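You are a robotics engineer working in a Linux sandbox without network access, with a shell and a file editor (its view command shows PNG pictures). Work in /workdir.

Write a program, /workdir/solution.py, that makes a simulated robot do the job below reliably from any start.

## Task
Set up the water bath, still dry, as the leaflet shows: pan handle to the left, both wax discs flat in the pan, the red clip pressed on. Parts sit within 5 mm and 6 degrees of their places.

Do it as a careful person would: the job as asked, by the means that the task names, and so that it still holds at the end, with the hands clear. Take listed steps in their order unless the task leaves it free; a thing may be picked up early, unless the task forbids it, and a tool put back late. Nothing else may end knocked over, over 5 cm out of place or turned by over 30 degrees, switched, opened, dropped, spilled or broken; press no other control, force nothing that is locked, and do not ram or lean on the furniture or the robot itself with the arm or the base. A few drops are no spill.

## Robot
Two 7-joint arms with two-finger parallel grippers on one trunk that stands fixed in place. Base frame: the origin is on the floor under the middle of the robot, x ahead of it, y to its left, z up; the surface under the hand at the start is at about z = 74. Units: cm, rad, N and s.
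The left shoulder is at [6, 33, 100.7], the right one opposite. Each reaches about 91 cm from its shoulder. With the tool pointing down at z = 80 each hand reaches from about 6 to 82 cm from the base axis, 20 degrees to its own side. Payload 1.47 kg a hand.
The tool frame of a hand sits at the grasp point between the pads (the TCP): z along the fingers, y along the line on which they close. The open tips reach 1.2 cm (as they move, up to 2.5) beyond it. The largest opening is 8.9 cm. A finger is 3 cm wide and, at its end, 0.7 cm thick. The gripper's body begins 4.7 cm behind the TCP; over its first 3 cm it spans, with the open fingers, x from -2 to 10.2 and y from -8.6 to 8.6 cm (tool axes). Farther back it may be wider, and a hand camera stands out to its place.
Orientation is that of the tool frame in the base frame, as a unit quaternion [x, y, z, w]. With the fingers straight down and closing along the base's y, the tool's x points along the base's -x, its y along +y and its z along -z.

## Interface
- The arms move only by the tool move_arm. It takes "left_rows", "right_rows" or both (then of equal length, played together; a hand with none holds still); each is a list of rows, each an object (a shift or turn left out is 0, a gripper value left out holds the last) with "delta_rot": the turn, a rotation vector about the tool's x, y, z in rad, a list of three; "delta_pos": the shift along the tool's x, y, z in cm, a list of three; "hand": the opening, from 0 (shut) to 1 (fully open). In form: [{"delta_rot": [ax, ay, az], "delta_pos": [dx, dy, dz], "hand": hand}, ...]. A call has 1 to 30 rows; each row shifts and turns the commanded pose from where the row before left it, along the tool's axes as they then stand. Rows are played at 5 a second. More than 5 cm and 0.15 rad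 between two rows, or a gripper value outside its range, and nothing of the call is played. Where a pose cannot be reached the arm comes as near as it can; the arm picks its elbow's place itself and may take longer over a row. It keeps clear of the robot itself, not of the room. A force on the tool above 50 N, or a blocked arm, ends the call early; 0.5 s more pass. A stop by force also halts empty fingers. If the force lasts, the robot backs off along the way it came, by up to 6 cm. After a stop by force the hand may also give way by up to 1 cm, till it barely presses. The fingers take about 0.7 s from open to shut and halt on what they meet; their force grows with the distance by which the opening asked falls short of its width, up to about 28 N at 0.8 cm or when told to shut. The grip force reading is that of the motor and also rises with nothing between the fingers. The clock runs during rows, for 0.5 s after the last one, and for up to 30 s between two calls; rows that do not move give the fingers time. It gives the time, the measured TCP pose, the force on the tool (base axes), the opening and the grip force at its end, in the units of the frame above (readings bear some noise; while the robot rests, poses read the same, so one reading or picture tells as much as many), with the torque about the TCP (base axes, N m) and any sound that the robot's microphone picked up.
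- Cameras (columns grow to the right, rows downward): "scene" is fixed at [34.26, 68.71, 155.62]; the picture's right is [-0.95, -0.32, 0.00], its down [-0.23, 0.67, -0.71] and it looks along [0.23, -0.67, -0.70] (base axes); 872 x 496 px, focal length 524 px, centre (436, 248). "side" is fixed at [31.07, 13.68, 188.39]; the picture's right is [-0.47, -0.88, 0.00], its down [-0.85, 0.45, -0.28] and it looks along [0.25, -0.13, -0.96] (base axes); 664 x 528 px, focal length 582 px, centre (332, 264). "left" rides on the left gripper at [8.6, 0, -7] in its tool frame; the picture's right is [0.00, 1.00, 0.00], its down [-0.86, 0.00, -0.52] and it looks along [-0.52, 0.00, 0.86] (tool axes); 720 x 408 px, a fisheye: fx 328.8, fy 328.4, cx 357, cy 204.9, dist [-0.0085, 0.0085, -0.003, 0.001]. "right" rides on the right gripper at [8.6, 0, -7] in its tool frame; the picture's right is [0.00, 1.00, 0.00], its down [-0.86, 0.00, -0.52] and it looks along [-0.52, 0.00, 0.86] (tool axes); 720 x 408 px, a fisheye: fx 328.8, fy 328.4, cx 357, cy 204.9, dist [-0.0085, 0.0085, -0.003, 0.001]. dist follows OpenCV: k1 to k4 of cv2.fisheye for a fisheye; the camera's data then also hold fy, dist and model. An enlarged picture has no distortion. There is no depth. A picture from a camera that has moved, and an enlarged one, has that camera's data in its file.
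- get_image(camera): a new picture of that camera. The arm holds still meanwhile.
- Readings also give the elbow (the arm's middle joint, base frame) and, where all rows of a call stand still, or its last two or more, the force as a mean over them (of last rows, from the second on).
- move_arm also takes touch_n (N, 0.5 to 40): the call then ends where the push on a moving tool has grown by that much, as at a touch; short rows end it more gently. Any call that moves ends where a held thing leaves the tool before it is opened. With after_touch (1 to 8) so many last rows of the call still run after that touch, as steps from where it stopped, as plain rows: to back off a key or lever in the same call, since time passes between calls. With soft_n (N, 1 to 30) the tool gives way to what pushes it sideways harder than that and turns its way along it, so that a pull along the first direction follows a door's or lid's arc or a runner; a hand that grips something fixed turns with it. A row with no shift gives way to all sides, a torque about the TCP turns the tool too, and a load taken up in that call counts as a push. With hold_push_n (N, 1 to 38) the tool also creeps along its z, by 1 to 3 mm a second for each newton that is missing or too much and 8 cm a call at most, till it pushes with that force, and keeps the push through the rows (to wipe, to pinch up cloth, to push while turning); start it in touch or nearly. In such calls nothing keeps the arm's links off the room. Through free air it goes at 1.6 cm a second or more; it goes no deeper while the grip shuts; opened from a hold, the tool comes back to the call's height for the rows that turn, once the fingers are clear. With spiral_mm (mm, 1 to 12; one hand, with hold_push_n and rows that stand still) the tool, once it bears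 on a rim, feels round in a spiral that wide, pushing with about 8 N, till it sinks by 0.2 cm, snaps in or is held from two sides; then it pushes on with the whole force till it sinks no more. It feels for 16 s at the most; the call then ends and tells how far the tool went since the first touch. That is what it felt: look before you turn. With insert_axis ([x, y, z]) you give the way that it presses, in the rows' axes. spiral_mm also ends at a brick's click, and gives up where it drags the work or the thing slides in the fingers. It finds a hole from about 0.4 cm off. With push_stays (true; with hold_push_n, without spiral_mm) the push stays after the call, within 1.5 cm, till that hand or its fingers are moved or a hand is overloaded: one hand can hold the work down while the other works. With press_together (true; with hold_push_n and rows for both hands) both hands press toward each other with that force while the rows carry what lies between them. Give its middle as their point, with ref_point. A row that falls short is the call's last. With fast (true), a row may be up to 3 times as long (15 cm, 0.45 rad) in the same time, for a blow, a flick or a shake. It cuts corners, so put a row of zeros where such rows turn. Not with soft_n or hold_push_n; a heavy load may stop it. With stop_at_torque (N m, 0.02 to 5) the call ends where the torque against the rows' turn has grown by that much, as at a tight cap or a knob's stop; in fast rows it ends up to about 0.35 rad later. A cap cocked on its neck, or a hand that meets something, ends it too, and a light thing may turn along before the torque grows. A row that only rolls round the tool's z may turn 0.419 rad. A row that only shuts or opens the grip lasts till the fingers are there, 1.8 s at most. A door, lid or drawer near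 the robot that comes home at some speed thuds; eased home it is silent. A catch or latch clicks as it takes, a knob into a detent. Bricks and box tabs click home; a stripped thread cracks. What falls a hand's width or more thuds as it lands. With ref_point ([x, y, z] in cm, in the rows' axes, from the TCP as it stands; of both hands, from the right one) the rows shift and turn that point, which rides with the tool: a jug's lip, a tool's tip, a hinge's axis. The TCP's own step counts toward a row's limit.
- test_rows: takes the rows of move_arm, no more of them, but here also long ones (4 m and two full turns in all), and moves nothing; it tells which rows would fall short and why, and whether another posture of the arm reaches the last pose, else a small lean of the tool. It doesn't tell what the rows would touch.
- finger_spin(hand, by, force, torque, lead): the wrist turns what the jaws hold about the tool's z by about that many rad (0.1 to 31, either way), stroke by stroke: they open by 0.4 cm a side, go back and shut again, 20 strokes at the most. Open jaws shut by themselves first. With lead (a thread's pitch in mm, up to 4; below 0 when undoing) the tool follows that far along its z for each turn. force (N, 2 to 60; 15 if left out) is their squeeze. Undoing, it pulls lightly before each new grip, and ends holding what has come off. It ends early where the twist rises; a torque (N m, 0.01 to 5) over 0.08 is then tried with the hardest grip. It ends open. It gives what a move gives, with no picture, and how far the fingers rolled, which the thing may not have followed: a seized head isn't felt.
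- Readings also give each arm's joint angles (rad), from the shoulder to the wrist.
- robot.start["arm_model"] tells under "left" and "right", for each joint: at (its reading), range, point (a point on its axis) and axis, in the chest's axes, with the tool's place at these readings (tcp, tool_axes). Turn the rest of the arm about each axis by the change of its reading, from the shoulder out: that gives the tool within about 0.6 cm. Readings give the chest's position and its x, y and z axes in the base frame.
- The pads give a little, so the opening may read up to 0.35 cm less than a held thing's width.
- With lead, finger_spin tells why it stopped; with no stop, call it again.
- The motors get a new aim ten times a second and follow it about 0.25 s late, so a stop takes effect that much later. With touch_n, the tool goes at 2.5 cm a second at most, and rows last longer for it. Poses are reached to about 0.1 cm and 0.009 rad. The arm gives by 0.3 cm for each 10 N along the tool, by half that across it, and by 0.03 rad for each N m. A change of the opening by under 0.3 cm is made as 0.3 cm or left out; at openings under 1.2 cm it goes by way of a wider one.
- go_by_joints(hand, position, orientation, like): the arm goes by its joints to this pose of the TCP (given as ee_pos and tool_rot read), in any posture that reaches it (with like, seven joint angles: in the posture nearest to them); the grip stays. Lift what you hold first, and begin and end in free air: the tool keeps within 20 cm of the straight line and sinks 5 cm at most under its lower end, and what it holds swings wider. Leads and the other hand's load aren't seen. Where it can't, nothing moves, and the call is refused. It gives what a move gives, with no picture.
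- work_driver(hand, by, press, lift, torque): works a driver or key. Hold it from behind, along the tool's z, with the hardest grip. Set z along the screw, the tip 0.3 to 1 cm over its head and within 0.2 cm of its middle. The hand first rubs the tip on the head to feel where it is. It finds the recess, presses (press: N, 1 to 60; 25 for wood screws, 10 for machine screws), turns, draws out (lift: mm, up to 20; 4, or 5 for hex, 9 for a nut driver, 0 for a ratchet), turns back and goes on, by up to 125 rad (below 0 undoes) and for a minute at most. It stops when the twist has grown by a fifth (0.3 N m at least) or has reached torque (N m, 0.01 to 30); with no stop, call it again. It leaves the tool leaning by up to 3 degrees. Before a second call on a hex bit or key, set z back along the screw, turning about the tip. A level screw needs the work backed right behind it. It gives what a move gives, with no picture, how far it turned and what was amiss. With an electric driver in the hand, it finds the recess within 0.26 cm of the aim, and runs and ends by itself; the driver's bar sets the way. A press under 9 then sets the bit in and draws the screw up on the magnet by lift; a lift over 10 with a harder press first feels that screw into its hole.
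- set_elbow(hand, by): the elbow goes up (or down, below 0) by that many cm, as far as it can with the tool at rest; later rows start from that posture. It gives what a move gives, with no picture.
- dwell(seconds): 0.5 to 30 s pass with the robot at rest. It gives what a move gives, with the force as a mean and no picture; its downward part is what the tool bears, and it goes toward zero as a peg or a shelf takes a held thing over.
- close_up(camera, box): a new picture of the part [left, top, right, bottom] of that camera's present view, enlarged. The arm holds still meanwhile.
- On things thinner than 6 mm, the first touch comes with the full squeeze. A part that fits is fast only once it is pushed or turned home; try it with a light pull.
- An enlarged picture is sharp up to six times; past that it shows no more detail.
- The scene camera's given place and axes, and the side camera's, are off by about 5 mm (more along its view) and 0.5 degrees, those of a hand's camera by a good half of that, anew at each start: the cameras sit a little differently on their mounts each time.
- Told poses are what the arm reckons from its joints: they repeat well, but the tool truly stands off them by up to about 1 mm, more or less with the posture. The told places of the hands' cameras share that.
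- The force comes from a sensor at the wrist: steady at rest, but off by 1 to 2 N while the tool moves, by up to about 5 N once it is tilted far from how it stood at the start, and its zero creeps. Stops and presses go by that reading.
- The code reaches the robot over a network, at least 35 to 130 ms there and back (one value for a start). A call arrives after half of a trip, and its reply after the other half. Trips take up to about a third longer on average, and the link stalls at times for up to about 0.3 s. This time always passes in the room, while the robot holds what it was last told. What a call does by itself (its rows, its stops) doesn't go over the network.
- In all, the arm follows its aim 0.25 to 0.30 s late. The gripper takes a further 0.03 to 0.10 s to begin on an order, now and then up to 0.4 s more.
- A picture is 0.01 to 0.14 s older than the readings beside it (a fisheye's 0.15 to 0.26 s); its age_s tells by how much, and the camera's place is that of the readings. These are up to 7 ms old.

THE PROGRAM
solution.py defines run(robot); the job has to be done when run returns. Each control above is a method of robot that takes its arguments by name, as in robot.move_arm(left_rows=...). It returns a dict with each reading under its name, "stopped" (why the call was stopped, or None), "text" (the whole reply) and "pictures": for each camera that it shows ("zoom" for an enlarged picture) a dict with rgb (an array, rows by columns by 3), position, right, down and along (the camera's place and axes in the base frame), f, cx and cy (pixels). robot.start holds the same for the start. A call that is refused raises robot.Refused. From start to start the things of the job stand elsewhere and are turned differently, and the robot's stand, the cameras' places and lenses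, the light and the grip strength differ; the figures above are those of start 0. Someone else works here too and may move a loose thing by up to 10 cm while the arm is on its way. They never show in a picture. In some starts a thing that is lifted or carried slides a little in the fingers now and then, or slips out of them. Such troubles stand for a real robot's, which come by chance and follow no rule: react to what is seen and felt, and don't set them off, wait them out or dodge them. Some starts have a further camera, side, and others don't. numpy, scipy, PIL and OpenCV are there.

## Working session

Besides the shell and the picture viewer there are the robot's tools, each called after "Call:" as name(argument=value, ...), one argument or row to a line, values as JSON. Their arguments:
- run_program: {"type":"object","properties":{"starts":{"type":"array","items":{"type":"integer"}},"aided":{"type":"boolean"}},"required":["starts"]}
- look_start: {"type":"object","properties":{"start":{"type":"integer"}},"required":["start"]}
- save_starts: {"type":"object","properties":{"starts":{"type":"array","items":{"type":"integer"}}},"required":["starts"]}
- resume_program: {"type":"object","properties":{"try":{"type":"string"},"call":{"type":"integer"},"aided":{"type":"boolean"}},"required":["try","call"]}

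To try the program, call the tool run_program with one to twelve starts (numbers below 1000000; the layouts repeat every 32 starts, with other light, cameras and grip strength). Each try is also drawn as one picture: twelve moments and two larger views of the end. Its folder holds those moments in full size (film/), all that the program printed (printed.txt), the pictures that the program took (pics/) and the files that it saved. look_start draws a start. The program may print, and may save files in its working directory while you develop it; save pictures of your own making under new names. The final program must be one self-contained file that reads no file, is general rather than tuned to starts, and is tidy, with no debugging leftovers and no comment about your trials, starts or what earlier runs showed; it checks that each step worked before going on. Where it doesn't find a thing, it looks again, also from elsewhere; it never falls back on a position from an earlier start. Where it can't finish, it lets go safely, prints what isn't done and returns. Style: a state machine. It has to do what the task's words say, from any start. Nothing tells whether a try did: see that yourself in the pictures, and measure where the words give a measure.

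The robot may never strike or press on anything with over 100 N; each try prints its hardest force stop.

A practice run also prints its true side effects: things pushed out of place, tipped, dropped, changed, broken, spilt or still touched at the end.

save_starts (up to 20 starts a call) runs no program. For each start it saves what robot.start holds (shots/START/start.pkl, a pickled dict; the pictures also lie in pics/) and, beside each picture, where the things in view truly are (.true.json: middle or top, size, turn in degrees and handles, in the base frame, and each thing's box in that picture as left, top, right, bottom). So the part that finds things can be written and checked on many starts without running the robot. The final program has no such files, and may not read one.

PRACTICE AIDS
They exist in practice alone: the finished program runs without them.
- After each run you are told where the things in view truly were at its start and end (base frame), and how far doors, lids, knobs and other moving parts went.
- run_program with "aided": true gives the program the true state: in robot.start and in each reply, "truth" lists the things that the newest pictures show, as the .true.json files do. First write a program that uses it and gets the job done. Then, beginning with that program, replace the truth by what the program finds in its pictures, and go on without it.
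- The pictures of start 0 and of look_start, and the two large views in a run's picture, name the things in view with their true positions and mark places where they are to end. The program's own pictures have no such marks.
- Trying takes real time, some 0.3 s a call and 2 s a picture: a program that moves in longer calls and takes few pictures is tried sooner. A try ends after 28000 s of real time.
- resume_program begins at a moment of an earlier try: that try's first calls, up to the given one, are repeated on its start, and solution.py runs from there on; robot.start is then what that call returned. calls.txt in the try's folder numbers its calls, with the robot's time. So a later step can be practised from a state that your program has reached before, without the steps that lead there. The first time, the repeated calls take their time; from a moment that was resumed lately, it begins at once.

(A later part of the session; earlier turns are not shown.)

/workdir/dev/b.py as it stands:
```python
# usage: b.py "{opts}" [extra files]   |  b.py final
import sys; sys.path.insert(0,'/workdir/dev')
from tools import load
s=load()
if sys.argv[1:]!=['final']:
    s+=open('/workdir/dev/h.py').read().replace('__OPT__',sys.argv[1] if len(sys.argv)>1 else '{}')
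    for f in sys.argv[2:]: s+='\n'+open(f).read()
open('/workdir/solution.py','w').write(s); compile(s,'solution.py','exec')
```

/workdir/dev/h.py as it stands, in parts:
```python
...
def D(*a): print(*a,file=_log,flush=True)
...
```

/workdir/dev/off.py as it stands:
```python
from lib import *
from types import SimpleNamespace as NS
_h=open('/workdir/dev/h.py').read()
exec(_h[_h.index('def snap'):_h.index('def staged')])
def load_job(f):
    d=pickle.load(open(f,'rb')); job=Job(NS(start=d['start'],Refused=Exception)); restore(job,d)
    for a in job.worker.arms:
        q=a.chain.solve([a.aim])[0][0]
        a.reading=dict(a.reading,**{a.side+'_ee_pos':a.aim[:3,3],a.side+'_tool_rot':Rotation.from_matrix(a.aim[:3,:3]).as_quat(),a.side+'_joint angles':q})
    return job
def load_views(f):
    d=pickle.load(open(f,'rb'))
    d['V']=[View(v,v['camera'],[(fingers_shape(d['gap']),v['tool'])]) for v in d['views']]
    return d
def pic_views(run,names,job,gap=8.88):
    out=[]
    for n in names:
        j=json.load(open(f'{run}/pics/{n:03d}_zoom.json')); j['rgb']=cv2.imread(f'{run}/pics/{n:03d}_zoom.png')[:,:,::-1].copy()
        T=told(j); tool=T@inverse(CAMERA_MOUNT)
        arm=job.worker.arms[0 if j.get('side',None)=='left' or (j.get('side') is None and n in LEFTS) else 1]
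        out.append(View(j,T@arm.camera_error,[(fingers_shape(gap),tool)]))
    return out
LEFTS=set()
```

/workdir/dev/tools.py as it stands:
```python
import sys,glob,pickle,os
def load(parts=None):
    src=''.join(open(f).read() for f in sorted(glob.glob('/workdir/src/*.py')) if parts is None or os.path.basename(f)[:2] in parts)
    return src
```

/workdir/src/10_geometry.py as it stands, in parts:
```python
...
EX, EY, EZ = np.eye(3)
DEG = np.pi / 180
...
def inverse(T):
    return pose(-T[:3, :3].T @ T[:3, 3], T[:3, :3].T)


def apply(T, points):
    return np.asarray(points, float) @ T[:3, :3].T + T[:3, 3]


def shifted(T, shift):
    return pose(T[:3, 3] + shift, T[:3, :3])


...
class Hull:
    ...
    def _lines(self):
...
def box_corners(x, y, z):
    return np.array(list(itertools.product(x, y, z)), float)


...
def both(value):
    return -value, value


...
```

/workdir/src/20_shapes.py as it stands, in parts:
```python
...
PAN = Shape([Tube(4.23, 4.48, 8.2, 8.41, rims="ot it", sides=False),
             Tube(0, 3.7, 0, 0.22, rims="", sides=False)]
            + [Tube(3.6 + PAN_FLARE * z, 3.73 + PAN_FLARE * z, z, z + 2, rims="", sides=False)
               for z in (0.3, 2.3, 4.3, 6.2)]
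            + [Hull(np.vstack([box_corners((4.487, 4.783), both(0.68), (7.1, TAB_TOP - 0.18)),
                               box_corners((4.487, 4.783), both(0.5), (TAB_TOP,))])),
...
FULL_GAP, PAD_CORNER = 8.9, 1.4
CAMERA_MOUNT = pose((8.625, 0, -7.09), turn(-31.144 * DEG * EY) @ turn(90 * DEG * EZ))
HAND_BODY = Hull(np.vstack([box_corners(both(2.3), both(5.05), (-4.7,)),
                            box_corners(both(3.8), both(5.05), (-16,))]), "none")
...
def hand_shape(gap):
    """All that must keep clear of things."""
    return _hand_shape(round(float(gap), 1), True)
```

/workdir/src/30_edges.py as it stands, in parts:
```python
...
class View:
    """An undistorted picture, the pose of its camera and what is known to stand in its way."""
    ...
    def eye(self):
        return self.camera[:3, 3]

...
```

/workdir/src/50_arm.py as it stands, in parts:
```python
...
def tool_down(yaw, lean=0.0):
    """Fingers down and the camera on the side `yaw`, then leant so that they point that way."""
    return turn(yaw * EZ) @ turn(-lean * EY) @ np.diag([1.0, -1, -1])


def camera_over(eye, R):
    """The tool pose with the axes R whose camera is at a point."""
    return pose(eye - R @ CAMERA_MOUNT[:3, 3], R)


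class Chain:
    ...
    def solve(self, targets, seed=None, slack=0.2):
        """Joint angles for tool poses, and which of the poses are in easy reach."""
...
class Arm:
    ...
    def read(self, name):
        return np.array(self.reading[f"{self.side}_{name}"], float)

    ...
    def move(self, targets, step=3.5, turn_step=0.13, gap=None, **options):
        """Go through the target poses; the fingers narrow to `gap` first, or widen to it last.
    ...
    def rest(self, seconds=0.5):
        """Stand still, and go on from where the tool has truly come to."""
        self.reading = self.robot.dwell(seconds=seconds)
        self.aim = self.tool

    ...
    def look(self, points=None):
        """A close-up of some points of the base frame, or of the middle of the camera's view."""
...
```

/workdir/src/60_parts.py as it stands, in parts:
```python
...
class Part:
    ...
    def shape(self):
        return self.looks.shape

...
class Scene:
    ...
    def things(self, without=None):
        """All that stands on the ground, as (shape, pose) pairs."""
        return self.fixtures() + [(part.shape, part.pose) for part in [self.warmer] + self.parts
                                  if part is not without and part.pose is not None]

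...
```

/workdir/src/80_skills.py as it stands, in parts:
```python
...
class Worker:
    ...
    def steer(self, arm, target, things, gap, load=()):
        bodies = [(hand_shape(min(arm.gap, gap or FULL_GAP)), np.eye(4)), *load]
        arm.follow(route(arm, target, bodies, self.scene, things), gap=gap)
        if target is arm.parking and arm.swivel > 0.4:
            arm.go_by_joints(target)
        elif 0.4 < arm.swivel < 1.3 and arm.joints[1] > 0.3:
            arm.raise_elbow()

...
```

```bash
cd /workdir; sed -n '/^#\?28[0-9]/p' runs/046_start128/joints.txt | cut -c1-300; head -3 runs/046_start128/joints.txt; cat dev/h.py; tail -30 runs/046_start128/printed.txt | cut -c1-300
```

```text
282 left 62.42 10.65 96.15 -0.555 0.829 -0.037 -0.06 0.01 0.522 0.428 1.401 -0.07 1.264 -1.553 24.7 30.6 123.69 6.79 1.2 0.4 0.9
286 left 62.32 10.69 96.17 -0.555 0.829 -0.038 -0.06 0.009 0.517 0.428 1.408 -0.068 1.26 -1.552 24.61 30.71 123.8 6.79 0.7 0.1 0.7
287 left 62.19 10.71 84.1 -0.557 0.827 -0.039 -0.059 0.012 0.625 0.4 1.602 -0.108 0.963 -1.552 27.0 30.69 121.6 6.79 0.5 0.6 0.9
288 left 62.26 10.56 96.07 -0.554 0.829 -0.039 -0.058 0.007 0.511 0.431 1.422 -0.072 1.246 -1.553 24.52 30.7 123.89 6.79 0.9 0.3 0.6
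289 left 62.27 10.59 100.1 -0.554 0.83 -0.04 -0.057 0.014 0.501 0.436 1.321 -0.066 1.354 -1.548 24.2 30.52 124.09 6.79 0.8 0.3 0.5
1 left 55.98 50.05 110.97 1.0 0.0 0.0 0.001 -0.29 0.195 -0.047 1.391 0.01 1.557 -0.335 16.29 36.3 128.39 8.87 0.2 0.2 -0.3
2 right 55.94 -50.02 110.9 1.0 -0.003 0.0 0.0 -0.297 0.194 -0.037 1.395 0.007 1.553 -0.328 16.28 -36.31 128.4 8.87 0.3 0.0 -0.2
3 left 61.04 39.97 115.07 0.981 0.0 0.192 0.001 -0.185 -0.026 0.037 1.677 0.065 1.11 -0.166 10.41 33.61 130.09 8.87 -0.1 0.1 0.3

# ---- development harness
import pickle,time as _t,os,traceback
np.set_printoptions(precision=2,suppress=True,linewidth=170)
OPT=__OPT__
_log=open('dev.txt','w'); _jl=open('joints.txt','w')
def D(*a): print(*a,file=_log,flush=True)
def vec(T): return np.r_[T[:3,3],rotvec(T[:3,:3])/DEG]
class Rec:
    def __init__(s,r): s._r=r; s.start=r.start; s.Refused=r.Refused; s.n=0; s.clock=0; s.truth=None; s.views=[]
    def __getattr__(s,n):
        f=getattr(s._r,n)
        def g(**k):
            r=f(**k); s.n+=1; s.clock=r.get('clock',s.clock)
            if r.get('truth'): s.truth=r['truth']
            if n in('move_arm','go_by_joints'):
                side='left' if 'left_rows' in k or k.get('hand')=='left' else 'right'; print(s.n,side,*r[side+'_ee_pos'],*r[side+'_tool_rot'],*r[side+'_joint angles'],*r[side+'_elbow'],r[side+'_finger_gap'],*r[side+'_contact_force'],file=_jl,flush=True)
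            snd=[l for l in r['text'].split('\n') if l.startswith('heard')]
            if r.get('stopped') or snd:
                side='left' if 'left_rows' in k else 'right'
                D(f'   #{s.n} {n} stop:',(r.get('stopped') or '').replace('the force on the tool changed by as much as was asked; the commanded pose now lies on the row\'s line, as far along as the tool got','touch'),snd,np.array(r.get(side+'_contact_force',[])))
            return r
        return g
_fit=fit_shape; FITS=[]
def fit_shape(shape,start,views,others=(),*a,**k):
    f=_fit(shape,start,views,others,*a,**k); FITS.append((shape,start,views,others,f)); del FITS[:-40]; return f
def overlay(v,shape,T,others,out=420):
    px=project_edges(shape.edges[visible_edges(shape,T,v,others)],T,v)[1]; k=out/max(v.size)
    im=np.clip(cv2.resize(v.rgb,None,fx=k,fy=k,interpolation=cv2.INTER_AREA)*1.3,0,255).astype(np.uint8)
    for u in (px+.5)*k-.5: cv2.circle(im,(int(u[0]*16),int(u[1]*16)),12,(0,255,0),-1,cv2.LINE_AA,4)
    c=np.zeros((out,out,3),np.uint8); c[:im.shape[0],:im.shape[1]]=im[:out,:out]; return c[:,:,::-1]
def traced(cls,name):
    f=getattr(cls,name)
    def g(self,*a,**k):
        global DEPTH
        if not DEPTH: FITS.clear()
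        DEPTH+=1; part=a[0] if a and name!='measure_grip' else self.held; before=part.pose; grip=self.grip
        try: return f(self,*a,**k)
        finally:
            DEPTH-=1; mine=[x for x in FITS if x[0] is part.shape]; n=ROBOT.n
            if mine:
                sh,st,vs,oth,ft=min(mine,key=lambda x:separation(x[4].pose,part.pose)[0]) if part.pose is not before else max(mine,key=lambda x:x[4].score)
                ch=vec(inverse(grip.tool)@self.grip.tool) if name=='measure_grip' else np.r_[part.pose[:3,3]-before[:3,3],rotvec(part.pose[:3,:3]@before[:3,:3].T)/DEG]
                D(f'  #{n} {name} {part.name}',round(float(ft.score),2),np.array(ft.scores),ft.count,'d',ch,'at',part.pose[:3,3],f'tilt {tilt(ft.pose)/DEG:.1f} hd {heading(part.pose)/DEG:.1f}')
                cv2.imwrite(f'v{n:03d}_{name[:4]}_{part.name[:5].strip()}.jpg',np.hstack([overlay(v,sh,ft.pose,oth) for v in vs]))
                if OPT.get('views'): pickle.dump(dict(part=part.name,start=st,pose=ft.pose,views=[dict(rgb=v.rgb,f=v.f,cx=v.centre[0]+.5,cy=v.centre[1]+.5,camera=v.camera,tool=v.covers[0][1]) for v in vs],gap=self.arm.gap,scene=snap(JOB)),open(f'v{n:03d}_{name[:4]}_{part.name[:5].strip()}.pkl','wb'))
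    setattr(cls,name,g)
DEPTH=0
_mv=Arm.move
def move(a,targets,*x,**k):
    r=_mv(a,targets,*x,**k)
    if not r: print('   miss',a.tool[:3,3]-a.aim[:3,3],rotvec(a.tool[:3,:3]@a.aim[:3,:3].T)/DEG,file=_jl,flush=True)
    return r
Arm.move=move
for _n in('inspect','glance','measure_grip'): traced(Worker,_n)
_w=Worker.watch
def watch(self):
    FITS.clear(); part=self.held; b0=part.base.pose; p0=self.arm.tool@inverse(self.grip.tool)
    try: return _w(self)
    finally:
        ims=[]
        for p,T0_ in((part,p0),(part.base,b0)):
            mine=[x for x in FITS if x[0] is p.shape]
            if mine and mine[0][2]:
                sh,st,vs,oth,ft=min(mine,key=lambda x:separation(x[4].pose,p.pose)[0])
                D(f'  #{ROBOT.n} watch {p.name}',round(float(ft.score),2),np.array(ft.scores),ft.count,'d',np.r_[ft.pose[:3,3]-T0_[:3,3],rotvec(ft.pose[:3,:3]@T0_[:3,:3].T)/DEG],f'spread {ft.spread:.3f}',[v.eye.round(0) for v in vs] if p is part else '')
                ims.append(np.hstack([overlay(v,sh,ft.pose,oth) for v in vs]))
        if ims:
            cv2.imwrite(f'v{ROBOT.n:03d}_watch_{part.name[:5].strip()}.jpg',np.vstack(ims))
            if OPT.get('views'): pickle.dump(dict(part=part.name,start=p0,base=b0,hand=self.arm.tool,hgap=self.arm.gap,views=[dict(rgb=v.rgb,f=v.f,cx=v.centre[0]+.5,cy=v.centre[1]+.5,camera=v.camera,tool=v.covers[0][1]) for v in vs],gap=FULL_GAP,scene=snap(JOB)),open(f'v{ROBOT.n:03d}_watch.pkl','wb'))
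Worker.watch=watch
_fp=Worker.find_parts
def find_parts(self,views):
    before=snap(JOB); r=_fp(self,views)
    if not r: pickle.dump(dict(views=[dict(rgb=v.rgb,f=v.f,cx=v.centre[0]+.5,cy=v.centre[1]+.5,camera=v.camera,tool=v.covers[0][1]) for v in views],gap=FULL_GAP,scene=before,start=START),open(f'survey{ROBOT.n:03d}.pkl','wb'))
    return r
Worker.find_parts=find_parts
def snap(job):
    w,sc=job.worker,job.scene; allp=[sc.warmer]+sc.parts
    ix=lambda p:None if p is None else allp.index(p)
    H=lambda h:h and (h.arm.side,h.grasp.tool,h.grasp.width,h.place,h.gap,h.standoff,h.cost)
    return dict(parts=[(p.pose,p.placed) for p in allp],leaf=sc.leaflet and (sc.leaflet[0] is LEAFLET,sc.leaflet[1]),part=ix(job.part),held=ix(w.held),grip=w.grip and (w.grip.tool,w.grip.width),
      arm=w.arm and w.arm.side,arms=[(a.aim,a.camera_error,a.calibrated) for a in w.arms],move=job.move and (H(job.move.pick),H(job.move.put)),put=H(job.put),to_seat=job.to_seat,snapped=job.snapped,foreseen=[ix(p) for p in job.foreseen])
def restore(job,d):
    w,sc=job.worker,job.scene; allp=[sc.warmer]+sc.parts; A={a.side:a for a in w.arms}
    P=lambda i:None if i is None else allp[i]
    H=lambda h:h and Hold(A[h[0]],Grasp(h[1],h[2]),*h[3:])
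    for p,(T,pl) in zip(allp,d['parts']): p.pose,p.placed=T,pl
    sc.leaflet=d['leaf'] and (LEAFLET if d['leaf'][0] else LEAFLET_ROOM,d['leaf'][1]); job.part=P(d['part']); w.held=P(d['held']); w.grip=d['grip'] and Grasp(*d['grip'])
    w.arm=A.get(d['arm']); job.move=d['move'] and Move(*map(H,d['move'])); job.put=H(d['put']); job.to_seat=d['to_seat']; job.snapped=d.get('snapped',False); job.measured=d['parts'][0][0] is not None; job.foreseen={P(i) for i in d['foreseen']}
    for a,x in zip(w.arms,d['arms']): a.aim,a.camera_error,a.calibrated=x
def hdesc(h): return f"{h.arm.side[0]} w{h.grasp.width} g{h.gap:.1f} c{h.cost:.1f} sl{angle_between(h.tool[:3,2],-EZ)/DEG:.0f} at{h.tool[:3,3]} cam{np.arctan2(h.tool[1,0],h.tool[0,0])/DEG:.0f}"
def staged(state):
    f=getattr(Job,state.name.lower())
    def g(self):
        pickle.dump(dict(snap(self),state=state.name,start=START),open(f's{ROBOT.n:03d}_{state.name}.pkl','wb'))
        D(f'#{ROBOT.n} t{ROBOT.clock:.0f} w{_t.time()-T0:.0f} cpu{_t.process_time():.0f} {state.name} {self.part.name if self.part else ""}')
        if OPT.get('until')==(state.name,self.part and self.part.name): return State.END
        try: r=f(self)
        except Exception as e: D('  !!',repr(e),[(a.joints,a.aim[:3,3]) for a in self.worker.arms if a is self.worker.arm]); raise
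        if state is State.PLAN and self.move: D('  plan',self.to_seat,round(self.move.cost,1),hdesc(self.move.pick),'->',hdesc(self.move.put))
        if state is State.SURVEY: D('  leaf',self.scene.leaflet[0] is LEAFLET,'cal',[(a.calibrated,vec(a.camera_error)) for a in self.worker.arms],[p.name for p in self.scene.parts if p.pose is None])
        if state is State.CHECK and r is not State.PLAN: D('  err',(inverse(self.scene.seat(self.part))@self.part.pose)[:3,3],np.array(self.part.errors(self.scene.seat(self.part)))/[1,DEG])
        if state is State.FINISH: D('  * FINAL',*[f"{p.name[:3]}:{p.errors(self.scene.seat(p))[0]:.2f}/{p.errors(self.scene.seat(p))[1]/DEG:.1f}" if p.placed else p.name[:3]+':NO' for p in self.scene.parts])
        return r
    setattr(Job,state.name.lower(),g)
def run(robot):
    global ROBOT,JOB,START,T0
    T0=_t.time(); ROBOT=Rec(robot); state=State.START
    d=OPT.get('resume') and pickle.load(open(OPT['resume'],'rb'))
    START=d['start'] if d else dict({k:v for k,v in robot.start.items() if k not in('pictures','truth')},pictures={s:dict(robot.start['pictures'][s],rgb=np.zeros(robot.start['pictures'][s]['rgb'].shape[:2]+(0,))) for s in('left','right')})
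    ROBOT.start=START; JOB=Job(ROBOT)
    if d:
        ROBOT.n=int(os.path.basename(OPT['resume'])[1:].split('_')[0]); restore(JOB,d); state=State[OPT.get('state',d['state'])]
        r=robot.start if 'left_ee_pos' in robot.start else ROBOT.dwell(seconds=.5)
        for a in JOB.worker.arms: a.reading=r
    globals().update(OPT.get('set',{}))
    for s in State:
        if s is not State.END: staged(s)
    if 'setup' in globals(): setup(JOB)
    try: (experiment(JOB) if 'experiment' in globals() else JOB.run(state))
    except Exception: D(traceback.format_exc()); print(traceback.format_exc()[-600:])
    D(f'end #{ROBOT.n} t{ROBOT.clock:.0f} w{_t.time()-T0:.0f}')
pick: the pot is not where it was
pick: the fingers met something on their way to the upper wax disc
shove: the pan cannot be grasped where it lies
shove: the pan cannot be grasped where it lies
shove: the pan cannot be grasped where it lies
shove: the pan cannot be grasped where it lies
shove: the pan cannot be grasped where it lies
shove: the pan cannot be grasped where it lies
shove: the pan cannot be grasped where it lies
shove: the pan cannot be grasped where it lies
shove: the pan cannot be grasped where it lies
shove: the pan cannot be grasped where it lies
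shove: the pan cannot be grasped where it lies
shove: the pan cannot be grasped where it lies
shove: the pan cannot be grasped where it lies
Not done: the pan is not in place; the lower wax disc is not within its tolerance; the upper wax disc is not in place; the clip is not in place; the thermometer is not in place
```

```bash
cd /workdir; python3 - <<'E'
import cv2,numpy as np
a=cv2.imread('runs/046_start128/film/06_613s.png'); print(a.shape)
b=cv2.imread('start0/pics/000_scene.png'); print(b.shape)
c=cv2.imread('runs/046_start128/film/05_443s.png')
cv2.imwrite('tmp/o.png',np.vstack([cv2.resize(x,(1100,int(1100*x.shape[0]/x.shape[1]))) for x in (c,a)]))
E
```

```text
(400, 640, 3)
(496, 872, 3)
```

View /workdir/tmp/o.png

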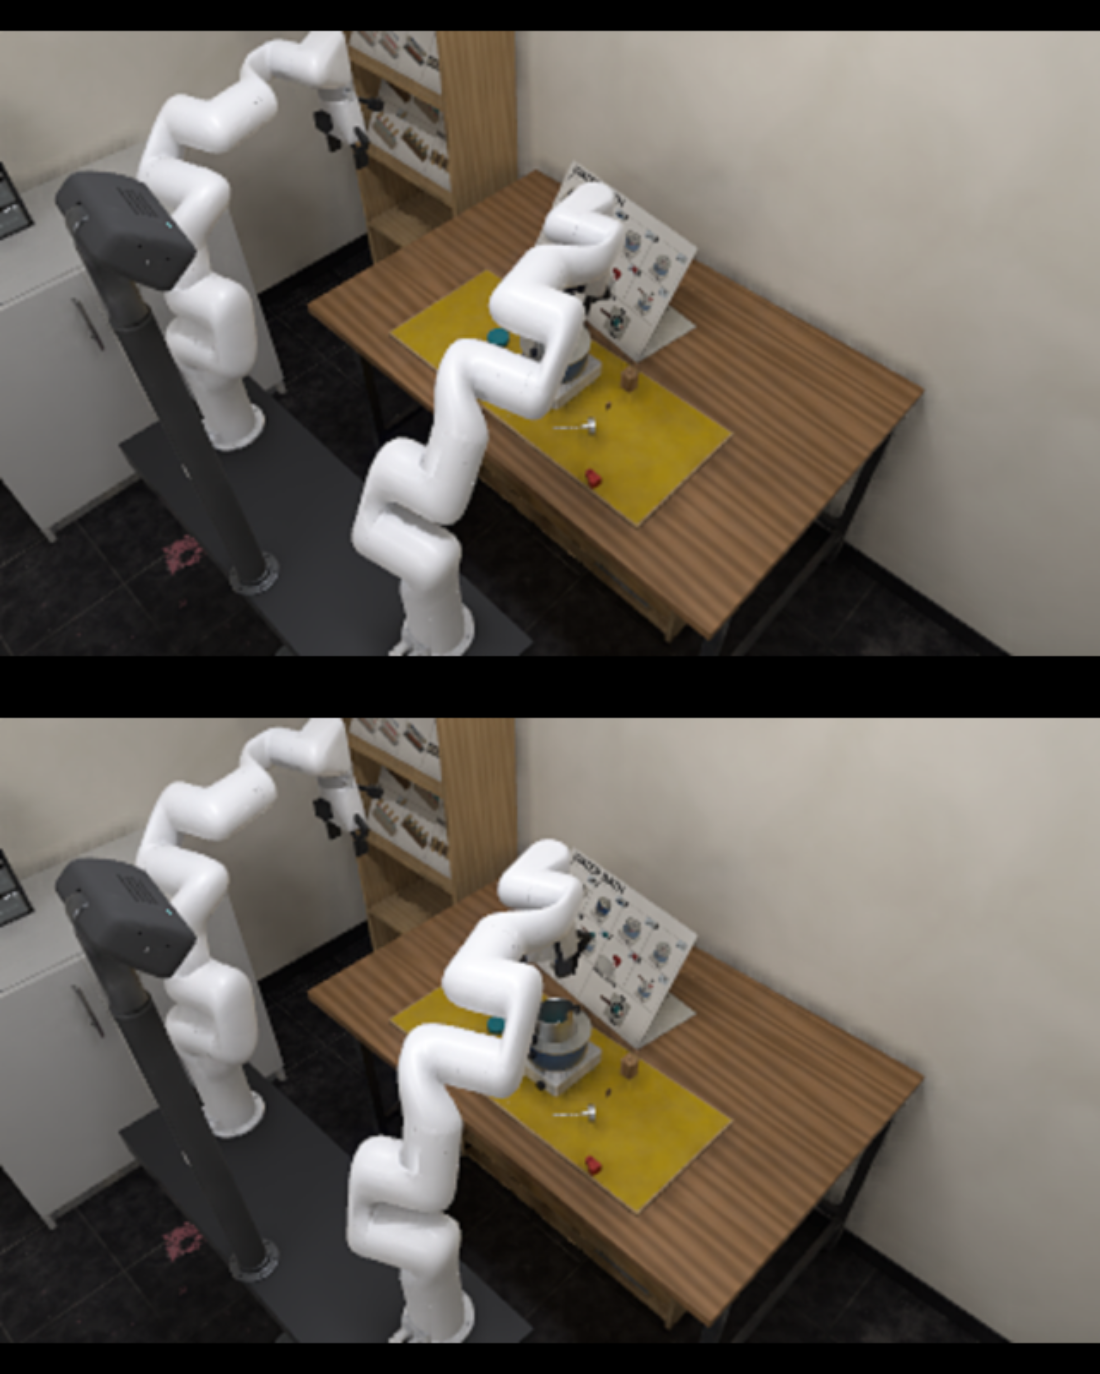

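```bash
cd /workdir; cat > dev/x_contact.py <<'E'
def experiment(job):
    w,sc=job.worker,job.scene; L,R=w.arms
    L.aim=L.tool; R.aim=R.tool
    p=np.array([62.8,5.5,91.5])
    hand=[(hand_shape(L.gap),L.tool)]
    Rt=tool_down(-150*DEG,-40*DEG)
    tool=camera_over(p-24*Rt@CAMERA_MOUNT[:3,2],Rt)
    D(tool,R.chain.solve([tool]))
    for yaw,lean in ((-150,-40),(-135,-36),(-120,-36),(-100,-36),(-60,-36)):
        Rt=tool_down(yaw*DEG,lean*DEG); tool=camera_over(p-26*Rt@CAMERA_MOUNT[:3,2],Rt)
        try:
            w.steer(R,tool,sc.things()+hand,FULL_GAP); D('ok',yaw,lean); break
        except Trouble as e: D(e)
    pts=p+7*np.vstack([np.eye(3),-np.eye(3)])
    for z in (89,88,87,86,85):
        L.move([shifted(L.aim,(z-L.aim[2,3])*EZ)],step=0.4,touch_n=2.5)
        v=R.look(pts); L.rest()
        T=L.tool; im=v.rgb.copy()
        cv2.imwrite(f'raw{z}.png',im[:,:,::-1])
        pickle.dump(dict(rgb=v.rgb,f=v.f,cx=v.centre[0]+.5,cy=v.centre[1]+.5,camera=v.camera,hand=T,gap=L.gap),open(f'raw{z}.pkl','wb'))
        D(z,T[:3,3],L.read('contact_force'))
        z2=ROBOT.close_up(camera='scene',box=[0,0,872,496])
E
python3 dev/b.py "{'resume':'/workdir/runs/046_start128/s281_PICK.pkl'}" dev/x_contact.py
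```

```text
(no output)
```

Call:
resume_program(
  try="046_start128",
  call=286,
)

```text
start 128: the program ran to its end; ended at 586 s after 27 calls; force stops 0; side effects: none; picture: runs/047_start128/film.png
truly, at the start (base frame, cm): enamel pot middle [67.9, 28.0, 78.3], turned 167.0 degrees; trivet middle [50.5, 28.6, 76.1], turned 93.0 degrees; steam collar middle [71.1, -41.2, 76.7], turned -77.0 degrees; melting pan middle [53.5, -40.2, 80.4], turned -83.0 degrees; wax disc middle [49.2, 10.5, 76.1], turned -114.0 degrees; wax disc middle [62.2, 10.4, 76.1], turned 8.0 degrees; dial thermometer middle [54.1, -20.8, 77.2], turned 48.0 degrees; thermometer clip middle [62.6, -22.7, 76.4], turned -18.0 degrees; wax warmer middle [62.4, -7.0, 78.2], turned -90.0 degrees; yellow work board middle [62.0, -7.0, 76.9], turned -90.0 degrees
truly, at the end (base frame, cm): enamel pot middle [63.0, -7.0, 84.1], turned 90.0 degrees; trivet middle [61.7, -6.4, 82.3], turned 150.0 degrees; steam collar middle [62.9, -7.0, 87.8], turned -90.0 degrees; melting pan middle [63.1, -2.1, 88.2], turned -91.0 degrees; wax disc middle [62.9, -6.9, 84.3], turned -160.0 degrees; wax disc middle [62.2, 10.4, 76.1], turned 8.0 degrees; dial thermometer middle [54.3, -20.5, 77.2], turned 48.0 degrees; thermometer clip middle [47.9, -31.6, 76.4], turned -102.0 degrees; wax warmer middle [62.4, -7.0, 78.2], turned -90.0 degrees; yellow work board middle [62.0, -7.0, 76.9], turned -90.0 degrees; water bath leaflet middle [92.2, 2.8, 87.3], turned -98.0 degrees
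```

```bash
cd /workdir; cat runs/047_start128/dev.txt; cat > tmp/a2.py <<'E'
import sys; sys.path.insert(0,'/workdir/dev')
from off import *
ims=[]
for z in (89,87,86,85):
    d=pickle.load(open(f'runs/047_start128/raw{z}.pkl','rb'))
    v=View(d,d['camera'],[])
    im=cv2.resize(v.rgb,(600,600)); k=600/v.rgb.shape[1]
    im=np.clip((im/255.)**0.6*255,0,255).astype(np.uint8).copy()
    if z in (87,):
      for s in hand_shape(d['gap']).solids[12:16]:
        for (e0,e1),_,_ in s._lines():
            P=apply(inverse(v.camera)@d['hand'],s.hull.points[[e0,e1]]); u=(P[:,:2]/P[:,2:]*v.f+v.centre+.5)*k
            cv2.line(im,tuple(u[0].astype(int)),tuple(u[1].astype(int)),(0,255,0),1)
    ims.append(im)
cv2.imwrite('tmp/o.png',np.vstack([np.hstack(ims[:2]),np.hstack(ims[2:])])[:,:,::-1])
E
python3 tmp/a2.py
```

```text
[[-0.66 -0.5   0.56 52.8 ]
 [-0.38  0.87  0.32 -0.27]
 [-0.64  0.   -0.77 99.37]
 [ 0.    0.    0.    1.  ]] (array([[ 0.59, -0.02,  0.  ,  2.3 , -0.27,  0.25, -2.82]]), array([False]))
ok -150 -40
89 [62.3  10.67 88.94] [0.7 0.1 0.7]
88 [62.37 10.64 88.03] [0.6 0.1 0.6]
87 [62.31 10.7  86.99] [0.6 0.2 0.8]
86 [62.31 10.68 86.04] [ 0.6 -0.1  0.7]
85 [62.33 10.68 84.98] [0.8 0.2 0.5]
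end #308 t586 w20
```

View /workdir/tmp/o.png

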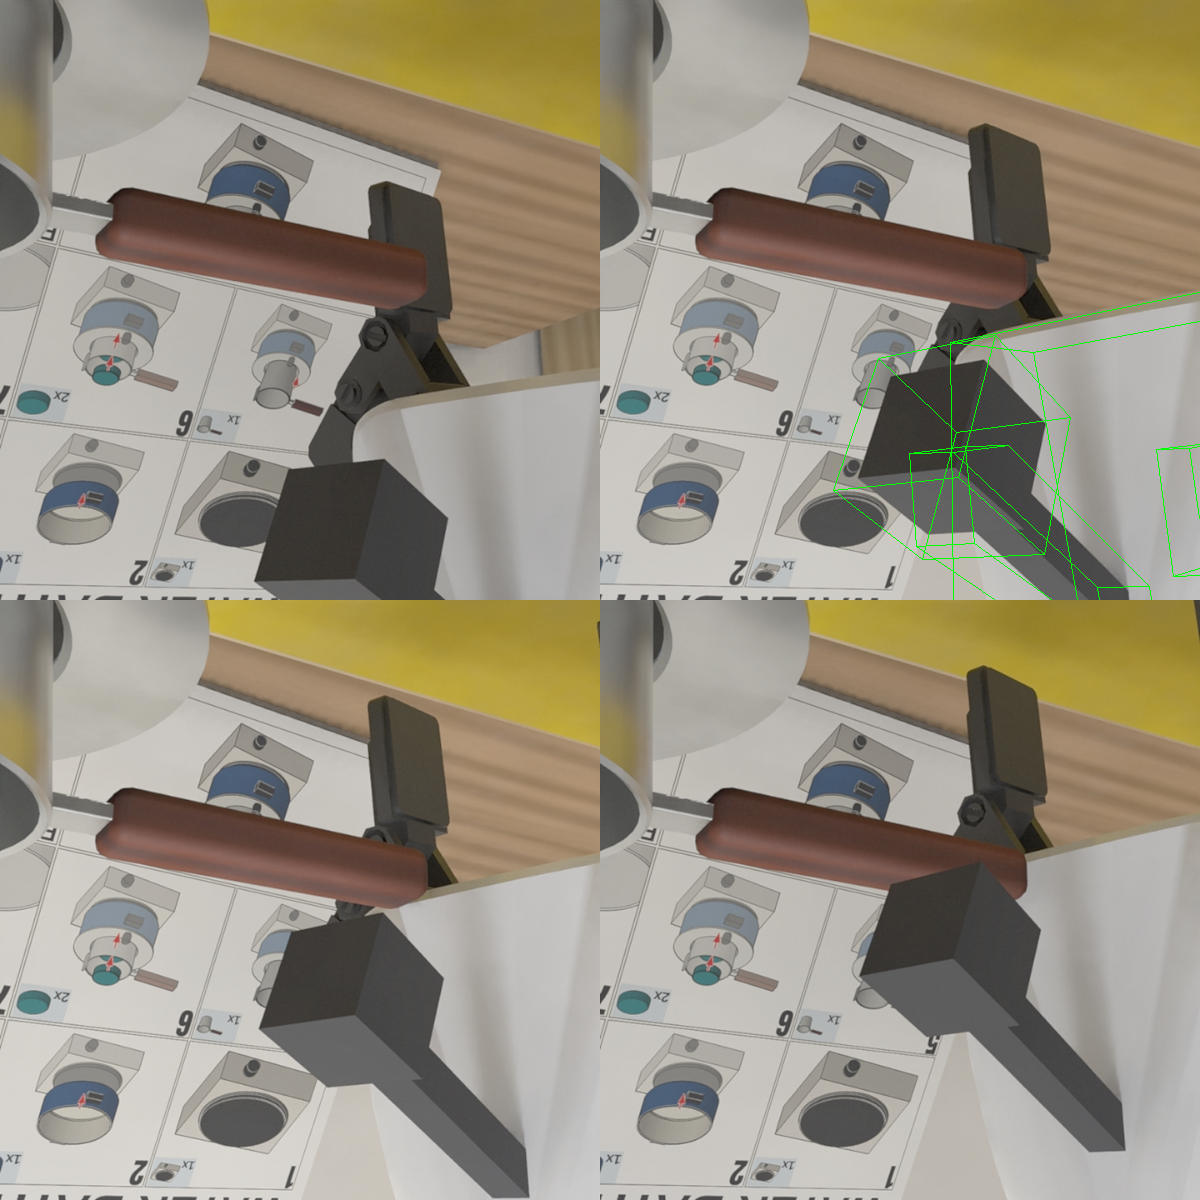

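```bash
cd /workdir; cat > solution.py <<'E'
def run(robot):
    r=robot.dwell(seconds=0.5)
    print(r['left_ee_pos'],r['left_contact_force'])
E
sed -n 283,296p runs/046_start128/calls.txt; awk '$1>=289 && $1<=308' runs/046_start128/joints.txt | cut -c1-140
```

```text
283 552.4 s set_elbow
284 553.5 s dwell
285 553.7 s close_up
286 554.6 s move_arm
287 561.7 s move_arm
288 563.1 s move_arm
289 564.9 s move_arm
290 571.0 s move_arm
291 572.1 s dwell
292 572.2 s close_up
293 574.8 s move_arm
294 575.9 s dwell
295 576.0 s close_up
296 579.5 s move_arm
289 left 62.27 10.59 100.1 -0.554 0.83 -0.04 -0.057 0.014 0.501 0.436 1.321 -0.066 1.354 -1.548 24.2 30.52 124.09 6.79 0.8 0.3 0.5
290 left 61.1 39.98 115.12 0.981 -0.002 0.194 0.0 -0.255 -0.028 0.105 1.681 0.068 1.105 -0.173 10.39 33.59 130.1 8.87 0.7 0.2 0.9
293 left 61.03 13.07 115.09 0.982 0.0 0.189 -0.002 0.056 0.113 0.377 1.508 -0.213 1.185 0.466 14.11 30.59 129.3 8.87 1.0 0.0 0.8
296 left 55.89 49.99 110.9 1.0 0.003 0.003 0.0 -0.346 0.187 0.017 1.405 -0.002 1.546 -0.321 15.99 36.48 128.5 8.87 0.8 0.1 1.1
297 right 61.02 -40.07 114.97 0.982 -0.003 0.188 0.001 -0.206 -0.023 0.058 1.674 0.058 1.117 -0.157 10.49 -33.59 130.11 8.87 -0.6 0.0 -0.2
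300 right 60.97 -13.11 114.99 0.981 0.0 0.193 0.0 0.093 0.099 0.333 1.531 -0.204 1.164 0.466 13.7 -30.6 129.41 8.87 -0.4 0.4 -0.2
303 right 60.63 -8.85 106.85 0.933 0.25 0.249 -0.066 0.054 0.035 0.353 1.913 0.075 0.681 -0.168 11.82 -30.92 129.81 8.87 -0.6 0.6 -0.2
306 right 53.06 -12.45 103.13 0.891 0.241 0.371 -0.1 0.192 -0.284 0.262 2.482 0.651 0.182 -0.651 2.39 -32.31 130.22 8.87 -0.4 0.4 -0.3
```

Call:
resume_program(
  try="046_start128",
  call=287,
)

```text
start 128: the program ran to its end; ended at 563 s after 1 calls; force stops 0; side effects: melt pan is still touched; picture: runs/048_start128/film.png
truly, at the start (base frame, cm): enamel pot middle [67.9, 28.0, 78.3], turned 167.0 degrees; trivet middle [50.5, 28.6, 76.1], turned 93.0 degrees; steam collar middle [71.1, -41.2, 76.7], turned -77.0 degrees; melting pan middle [53.5, -40.2, 80.4], turned -83.0 degrees; wax disc middle [49.2, 10.5, 76.1], turned -114.0 degrees; wax disc middle [62.2, 10.4, 76.1], turned 8.0 degrees; dial thermometer middle [54.1, -20.8, 77.2], turned 48.0 degrees; thermometer clip middle [62.6, -22.7, 76.4], turned -18.0 degrees; wax warmer middle [62.4, -7.0, 78.2], turned -90.0 degrees; yellow work board middle [62.0, -7.0, 76.9], turned -90.0 degrees
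truly, at the end (base frame, cm): enamel pot middle [63.0, -7.1, 84.1], turned 90.0 degrees; steam collar middle [62.9, -7.3, 87.8], turned -91.0 degrees; melting pan middle [63.0, -2.5, 87.8], turned -91.0 degrees; wax disc middle [62.7, -7.9, 85.0], turned -160.0 degrees; wax disc middle [62.2, 10.4, 76.1], turned 8.0 degrees; dial thermometer middle [54.3, -20.5, 77.2], turned 48.0 degrees; thermometer clip middle [47.9, -31.6, 76.4], turned -102.0 degrees; wax warmer middle [62.4, -7.0, 78.2], turned -90.0 degrees; yellow work board middle [62.0, -7.0, 76.9], turned -90.0 degrees; water bath leaflet middle [92.2, 2.8, 87.3], turned -98.0 degrees
[62.29, 10.7, 84.1] [0.7, 1.2, 1.4]
```

```bash
cd /workdir; cat > dev/x_contact.py <<'E'
def experiment(job):
    w,sc=job.worker,job.scene; L,R=w.arms
    L.aim=L.tool; R.aim=R.tool
    p=np.array([62.8,6.5,90.5])
    hand=[(hand_shape(L.gap),L.tool)]
    pts=p+7*np.vstack([np.eye(3),-np.eye(3)])
    for n,(yaw,lean,dist) in enumerate(((-150,-44,24),(-120,-30,26),(-100,-15,24),(-60,-30,26),(-150,-10,24))):
        Rt=tool_down(yaw*DEG,lean*DEG); tool=camera_over(p-dist*Rt@CAMERA_MOUNT[:3,2],Rt)
        try:
            w.steer(R,tool,sc.things()+hand,FULL_GAP); D('ok',yaw,lean)
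        except Trouble as e: D(e); continue
        v=R.look(pts); L.rest()
        T=L.tool
        pickle.dump(dict(rgb=v.rgb,f=v.f,cx=v.centre[0]+.5,cy=v.centre[1]+.5,camera=v.camera,hand=T,gap=L.gap),open(f'raw{n}.pkl','wb'))
        D(n,T[:3,3],L.read('contact_force'))
E
python3 dev/b.py "{'resume':'/workdir/runs/046_start128/s281_PICK.pkl'}" dev/x_contact.py
```

```text
(no output)
```

Call:
resume_program(
  try="046_start128",
  call=287,
)

```text
start 128: the program ran to its end; ended at 601 s after 16 calls; force stops 0; side effects: melt pan is still touched; picture: runs/049_start128/film.png
truly, at the start (base frame, cm): enamel pot middle [67.9, 28.0, 78.3], turned 167.0 degrees; trivet middle [50.5, 28.6, 76.1], turned 93.0 degrees; steam collar middle [71.1, -41.2, 76.7], turned -77.0 degrees; melting pan middle [53.5, -40.2, 80.4], turned -83.0 degrees; wax disc middle [49.2, 10.5, 76.1], turned -114.0 degrees; wax disc middle [62.2, 10.4, 76.1], turned 8.0 degrees; dial thermometer middle [54.1, -20.8, 77.2], turned 48.0 degrees; thermometer clip middle [62.6, -22.7, 76.4], turned -18.0 degrees; wax warmer middle [62.4, -7.0, 78.2], turned -90.0 degrees; yellow work board middle [62.0, -7.0, 76.9], turned -90.0 degrees
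truly, at the end (base frame, cm): enamel pot middle [63.0, -7.1, 84.1], turned 90.0 degrees; trivet middle [61.7, -6.8, 82.3], turned 150.0 degrees; steam collar middle [62.9, -7.3, 87.8], turned -91.0 degrees; melting pan middle [62.9, -2.5, 87.8], turned -91.0 degrees; wax disc middle [62.7, -7.9, 85.0], turned -161.0 degrees; wax disc middle [62.2, 10.4, 76.1], turned 8.0 degrees; dial thermometer middle [54.3, -20.5, 77.2], turned 48.0 degrees; thermometer clip middle [47.9, -31.6, 76.4], turned -102.0 degrees; wax warmer middle [62.4, -7.0, 78.2], turned -90.0 degrees; yellow work board middle [62.0, -7.0, 76.9], turned -90.0 degrees; water bath leaflet middle [92.2, 2.8, 87.3], turned -98.0 degrees
```

```bash
cd /workdir; cat runs/049_start128/dev.txt; cat > tmp/a2.py <<'E'
import sys; sys.path.insert(0,'/workdir/dev')
from off import *
import glob
ims=[]
for f in sorted(glob.glob('runs/049_start128/raw?.pkl'))[:4]:
    d=pickle.load(open(f,'rb'))
    v=View(d,d['camera'],[])
    im=cv2.resize(v.rgb,(600,600)); k=600/v.rgb.shape[1]
    im=np.clip((im/255.)**0.6*255,0,255).astype(np.uint8).copy()
    ims.append(im[::-1,::-1])
while len(ims)<4: ims.append(ims[0]*0)
cv2.imwrite('tmp/o.png',np.vstack([np.hstack(ims[:2]),np.hstack(ims[2:])])[:,:,::-1])
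E
python3 tmp/a2.py
```

```text
ok -150 -44
0 [62.29 10.67 84.09] [0.8 0.6 1.1]
ok -120 -30
1 [62.29 10.67 84.09] [0.8 0.7 1. ]
ok -100 -15
2 [62.29 10.67 84.09] [0.8 0.7 1.2]
the right arm fell short
the right hand finds no free way
end #297 t601 w89
```

View /workdir/tmp/o.png

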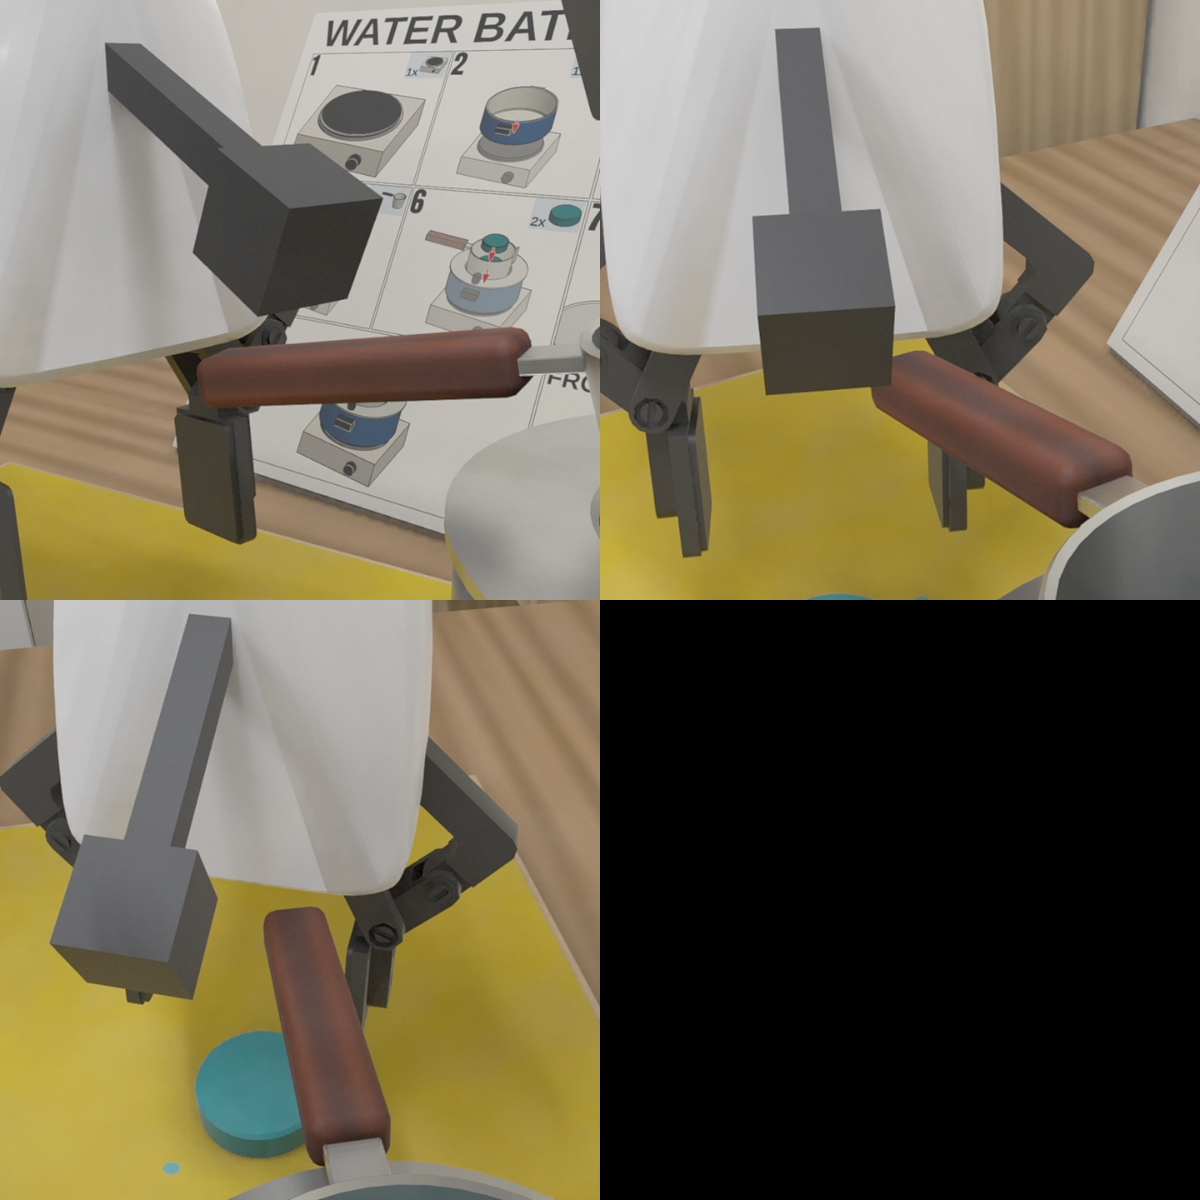

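```bash
cd /workdir; cat > tmp/a2.py <<'E'
import sys; sys.path.insert(0,'/workdir/dev')
from off import *
import glob
ims=[]
P1=load_job('runs/046_start128/s334_PLAN.pkl').scene.pan.pose
P0=load_job('runs/046_start128/s281_PICK.pkl').scene.pan.pose
for f,P in [(f,P1) for f in sorted(glob.glob('runs/049_start128/raw?.pkl'))[:3]]+[('runs/047_start128/raw85.pkl',P0)]:
    d=pickle.load(open(f,'rb'))
    v=View(d,d['camera'],[])
    im=cv2.resize(v.rgb,(600,600)); k=600/v.rgb.shape[1]
    im=np.clip((im/255.)**0.6*255,0,255).astype(np.uint8).copy()
    for s,T,c in ((HAND_BODY,d['hand'],(0,255,0)),(PAN.solids[-2],P,(255,255,0))):
        for (e0,e1),_,_ in s._lines():
            Q=apply(inverse(v.camera)@T,s.hull.points[[e0,e1]]); u=(Q[:,:2]/Q[:,2:]*v.f+v.centre+.5)*k
            cv2.line(im,tuple(u[0].astype(int)),tuple(u[1].astype(int)),c,1)
    print(apply(inverse(d['hand'])@P,box_corners((-14.45,),both(.87),(7.14,8.51))).round(2))
    ims.append(im[::-1,::-1])
cv2.imwrite('tmp/o.png',np.vstack([np.hstack(ims[:2]),np.hstack(ims[2:])])[:,:,::-1])
E
python3 tmp/a2.py
```

```text
[[ 3.83 -1.15 -3.61]
 [ 3.78 -1.07 -4.98]
 [ 3.2  -2.77 -3.68]
 [ 3.15 -2.69 -5.05]]
[[ 3.83 -1.15 -3.61]
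 [ 3.78 -1.07 -4.98]
 [ 3.2  -2.77 -3.68]
 [ 3.15 -2.69 -5.05]]
[[ 3.83 -1.15 -3.61]
 [ 3.78 -1.07 -4.98]
 [ 3.2  -2.77 -3.68]
 [ 3.15 -2.69 -5.05]]
[[ 3.78 -1.22 -4.84]
 [ 3.97 -1.21 -6.2 ]
 [ 3.16 -2.84 -4.94]
 [ 3.35 -2.84 -6.29]]
```

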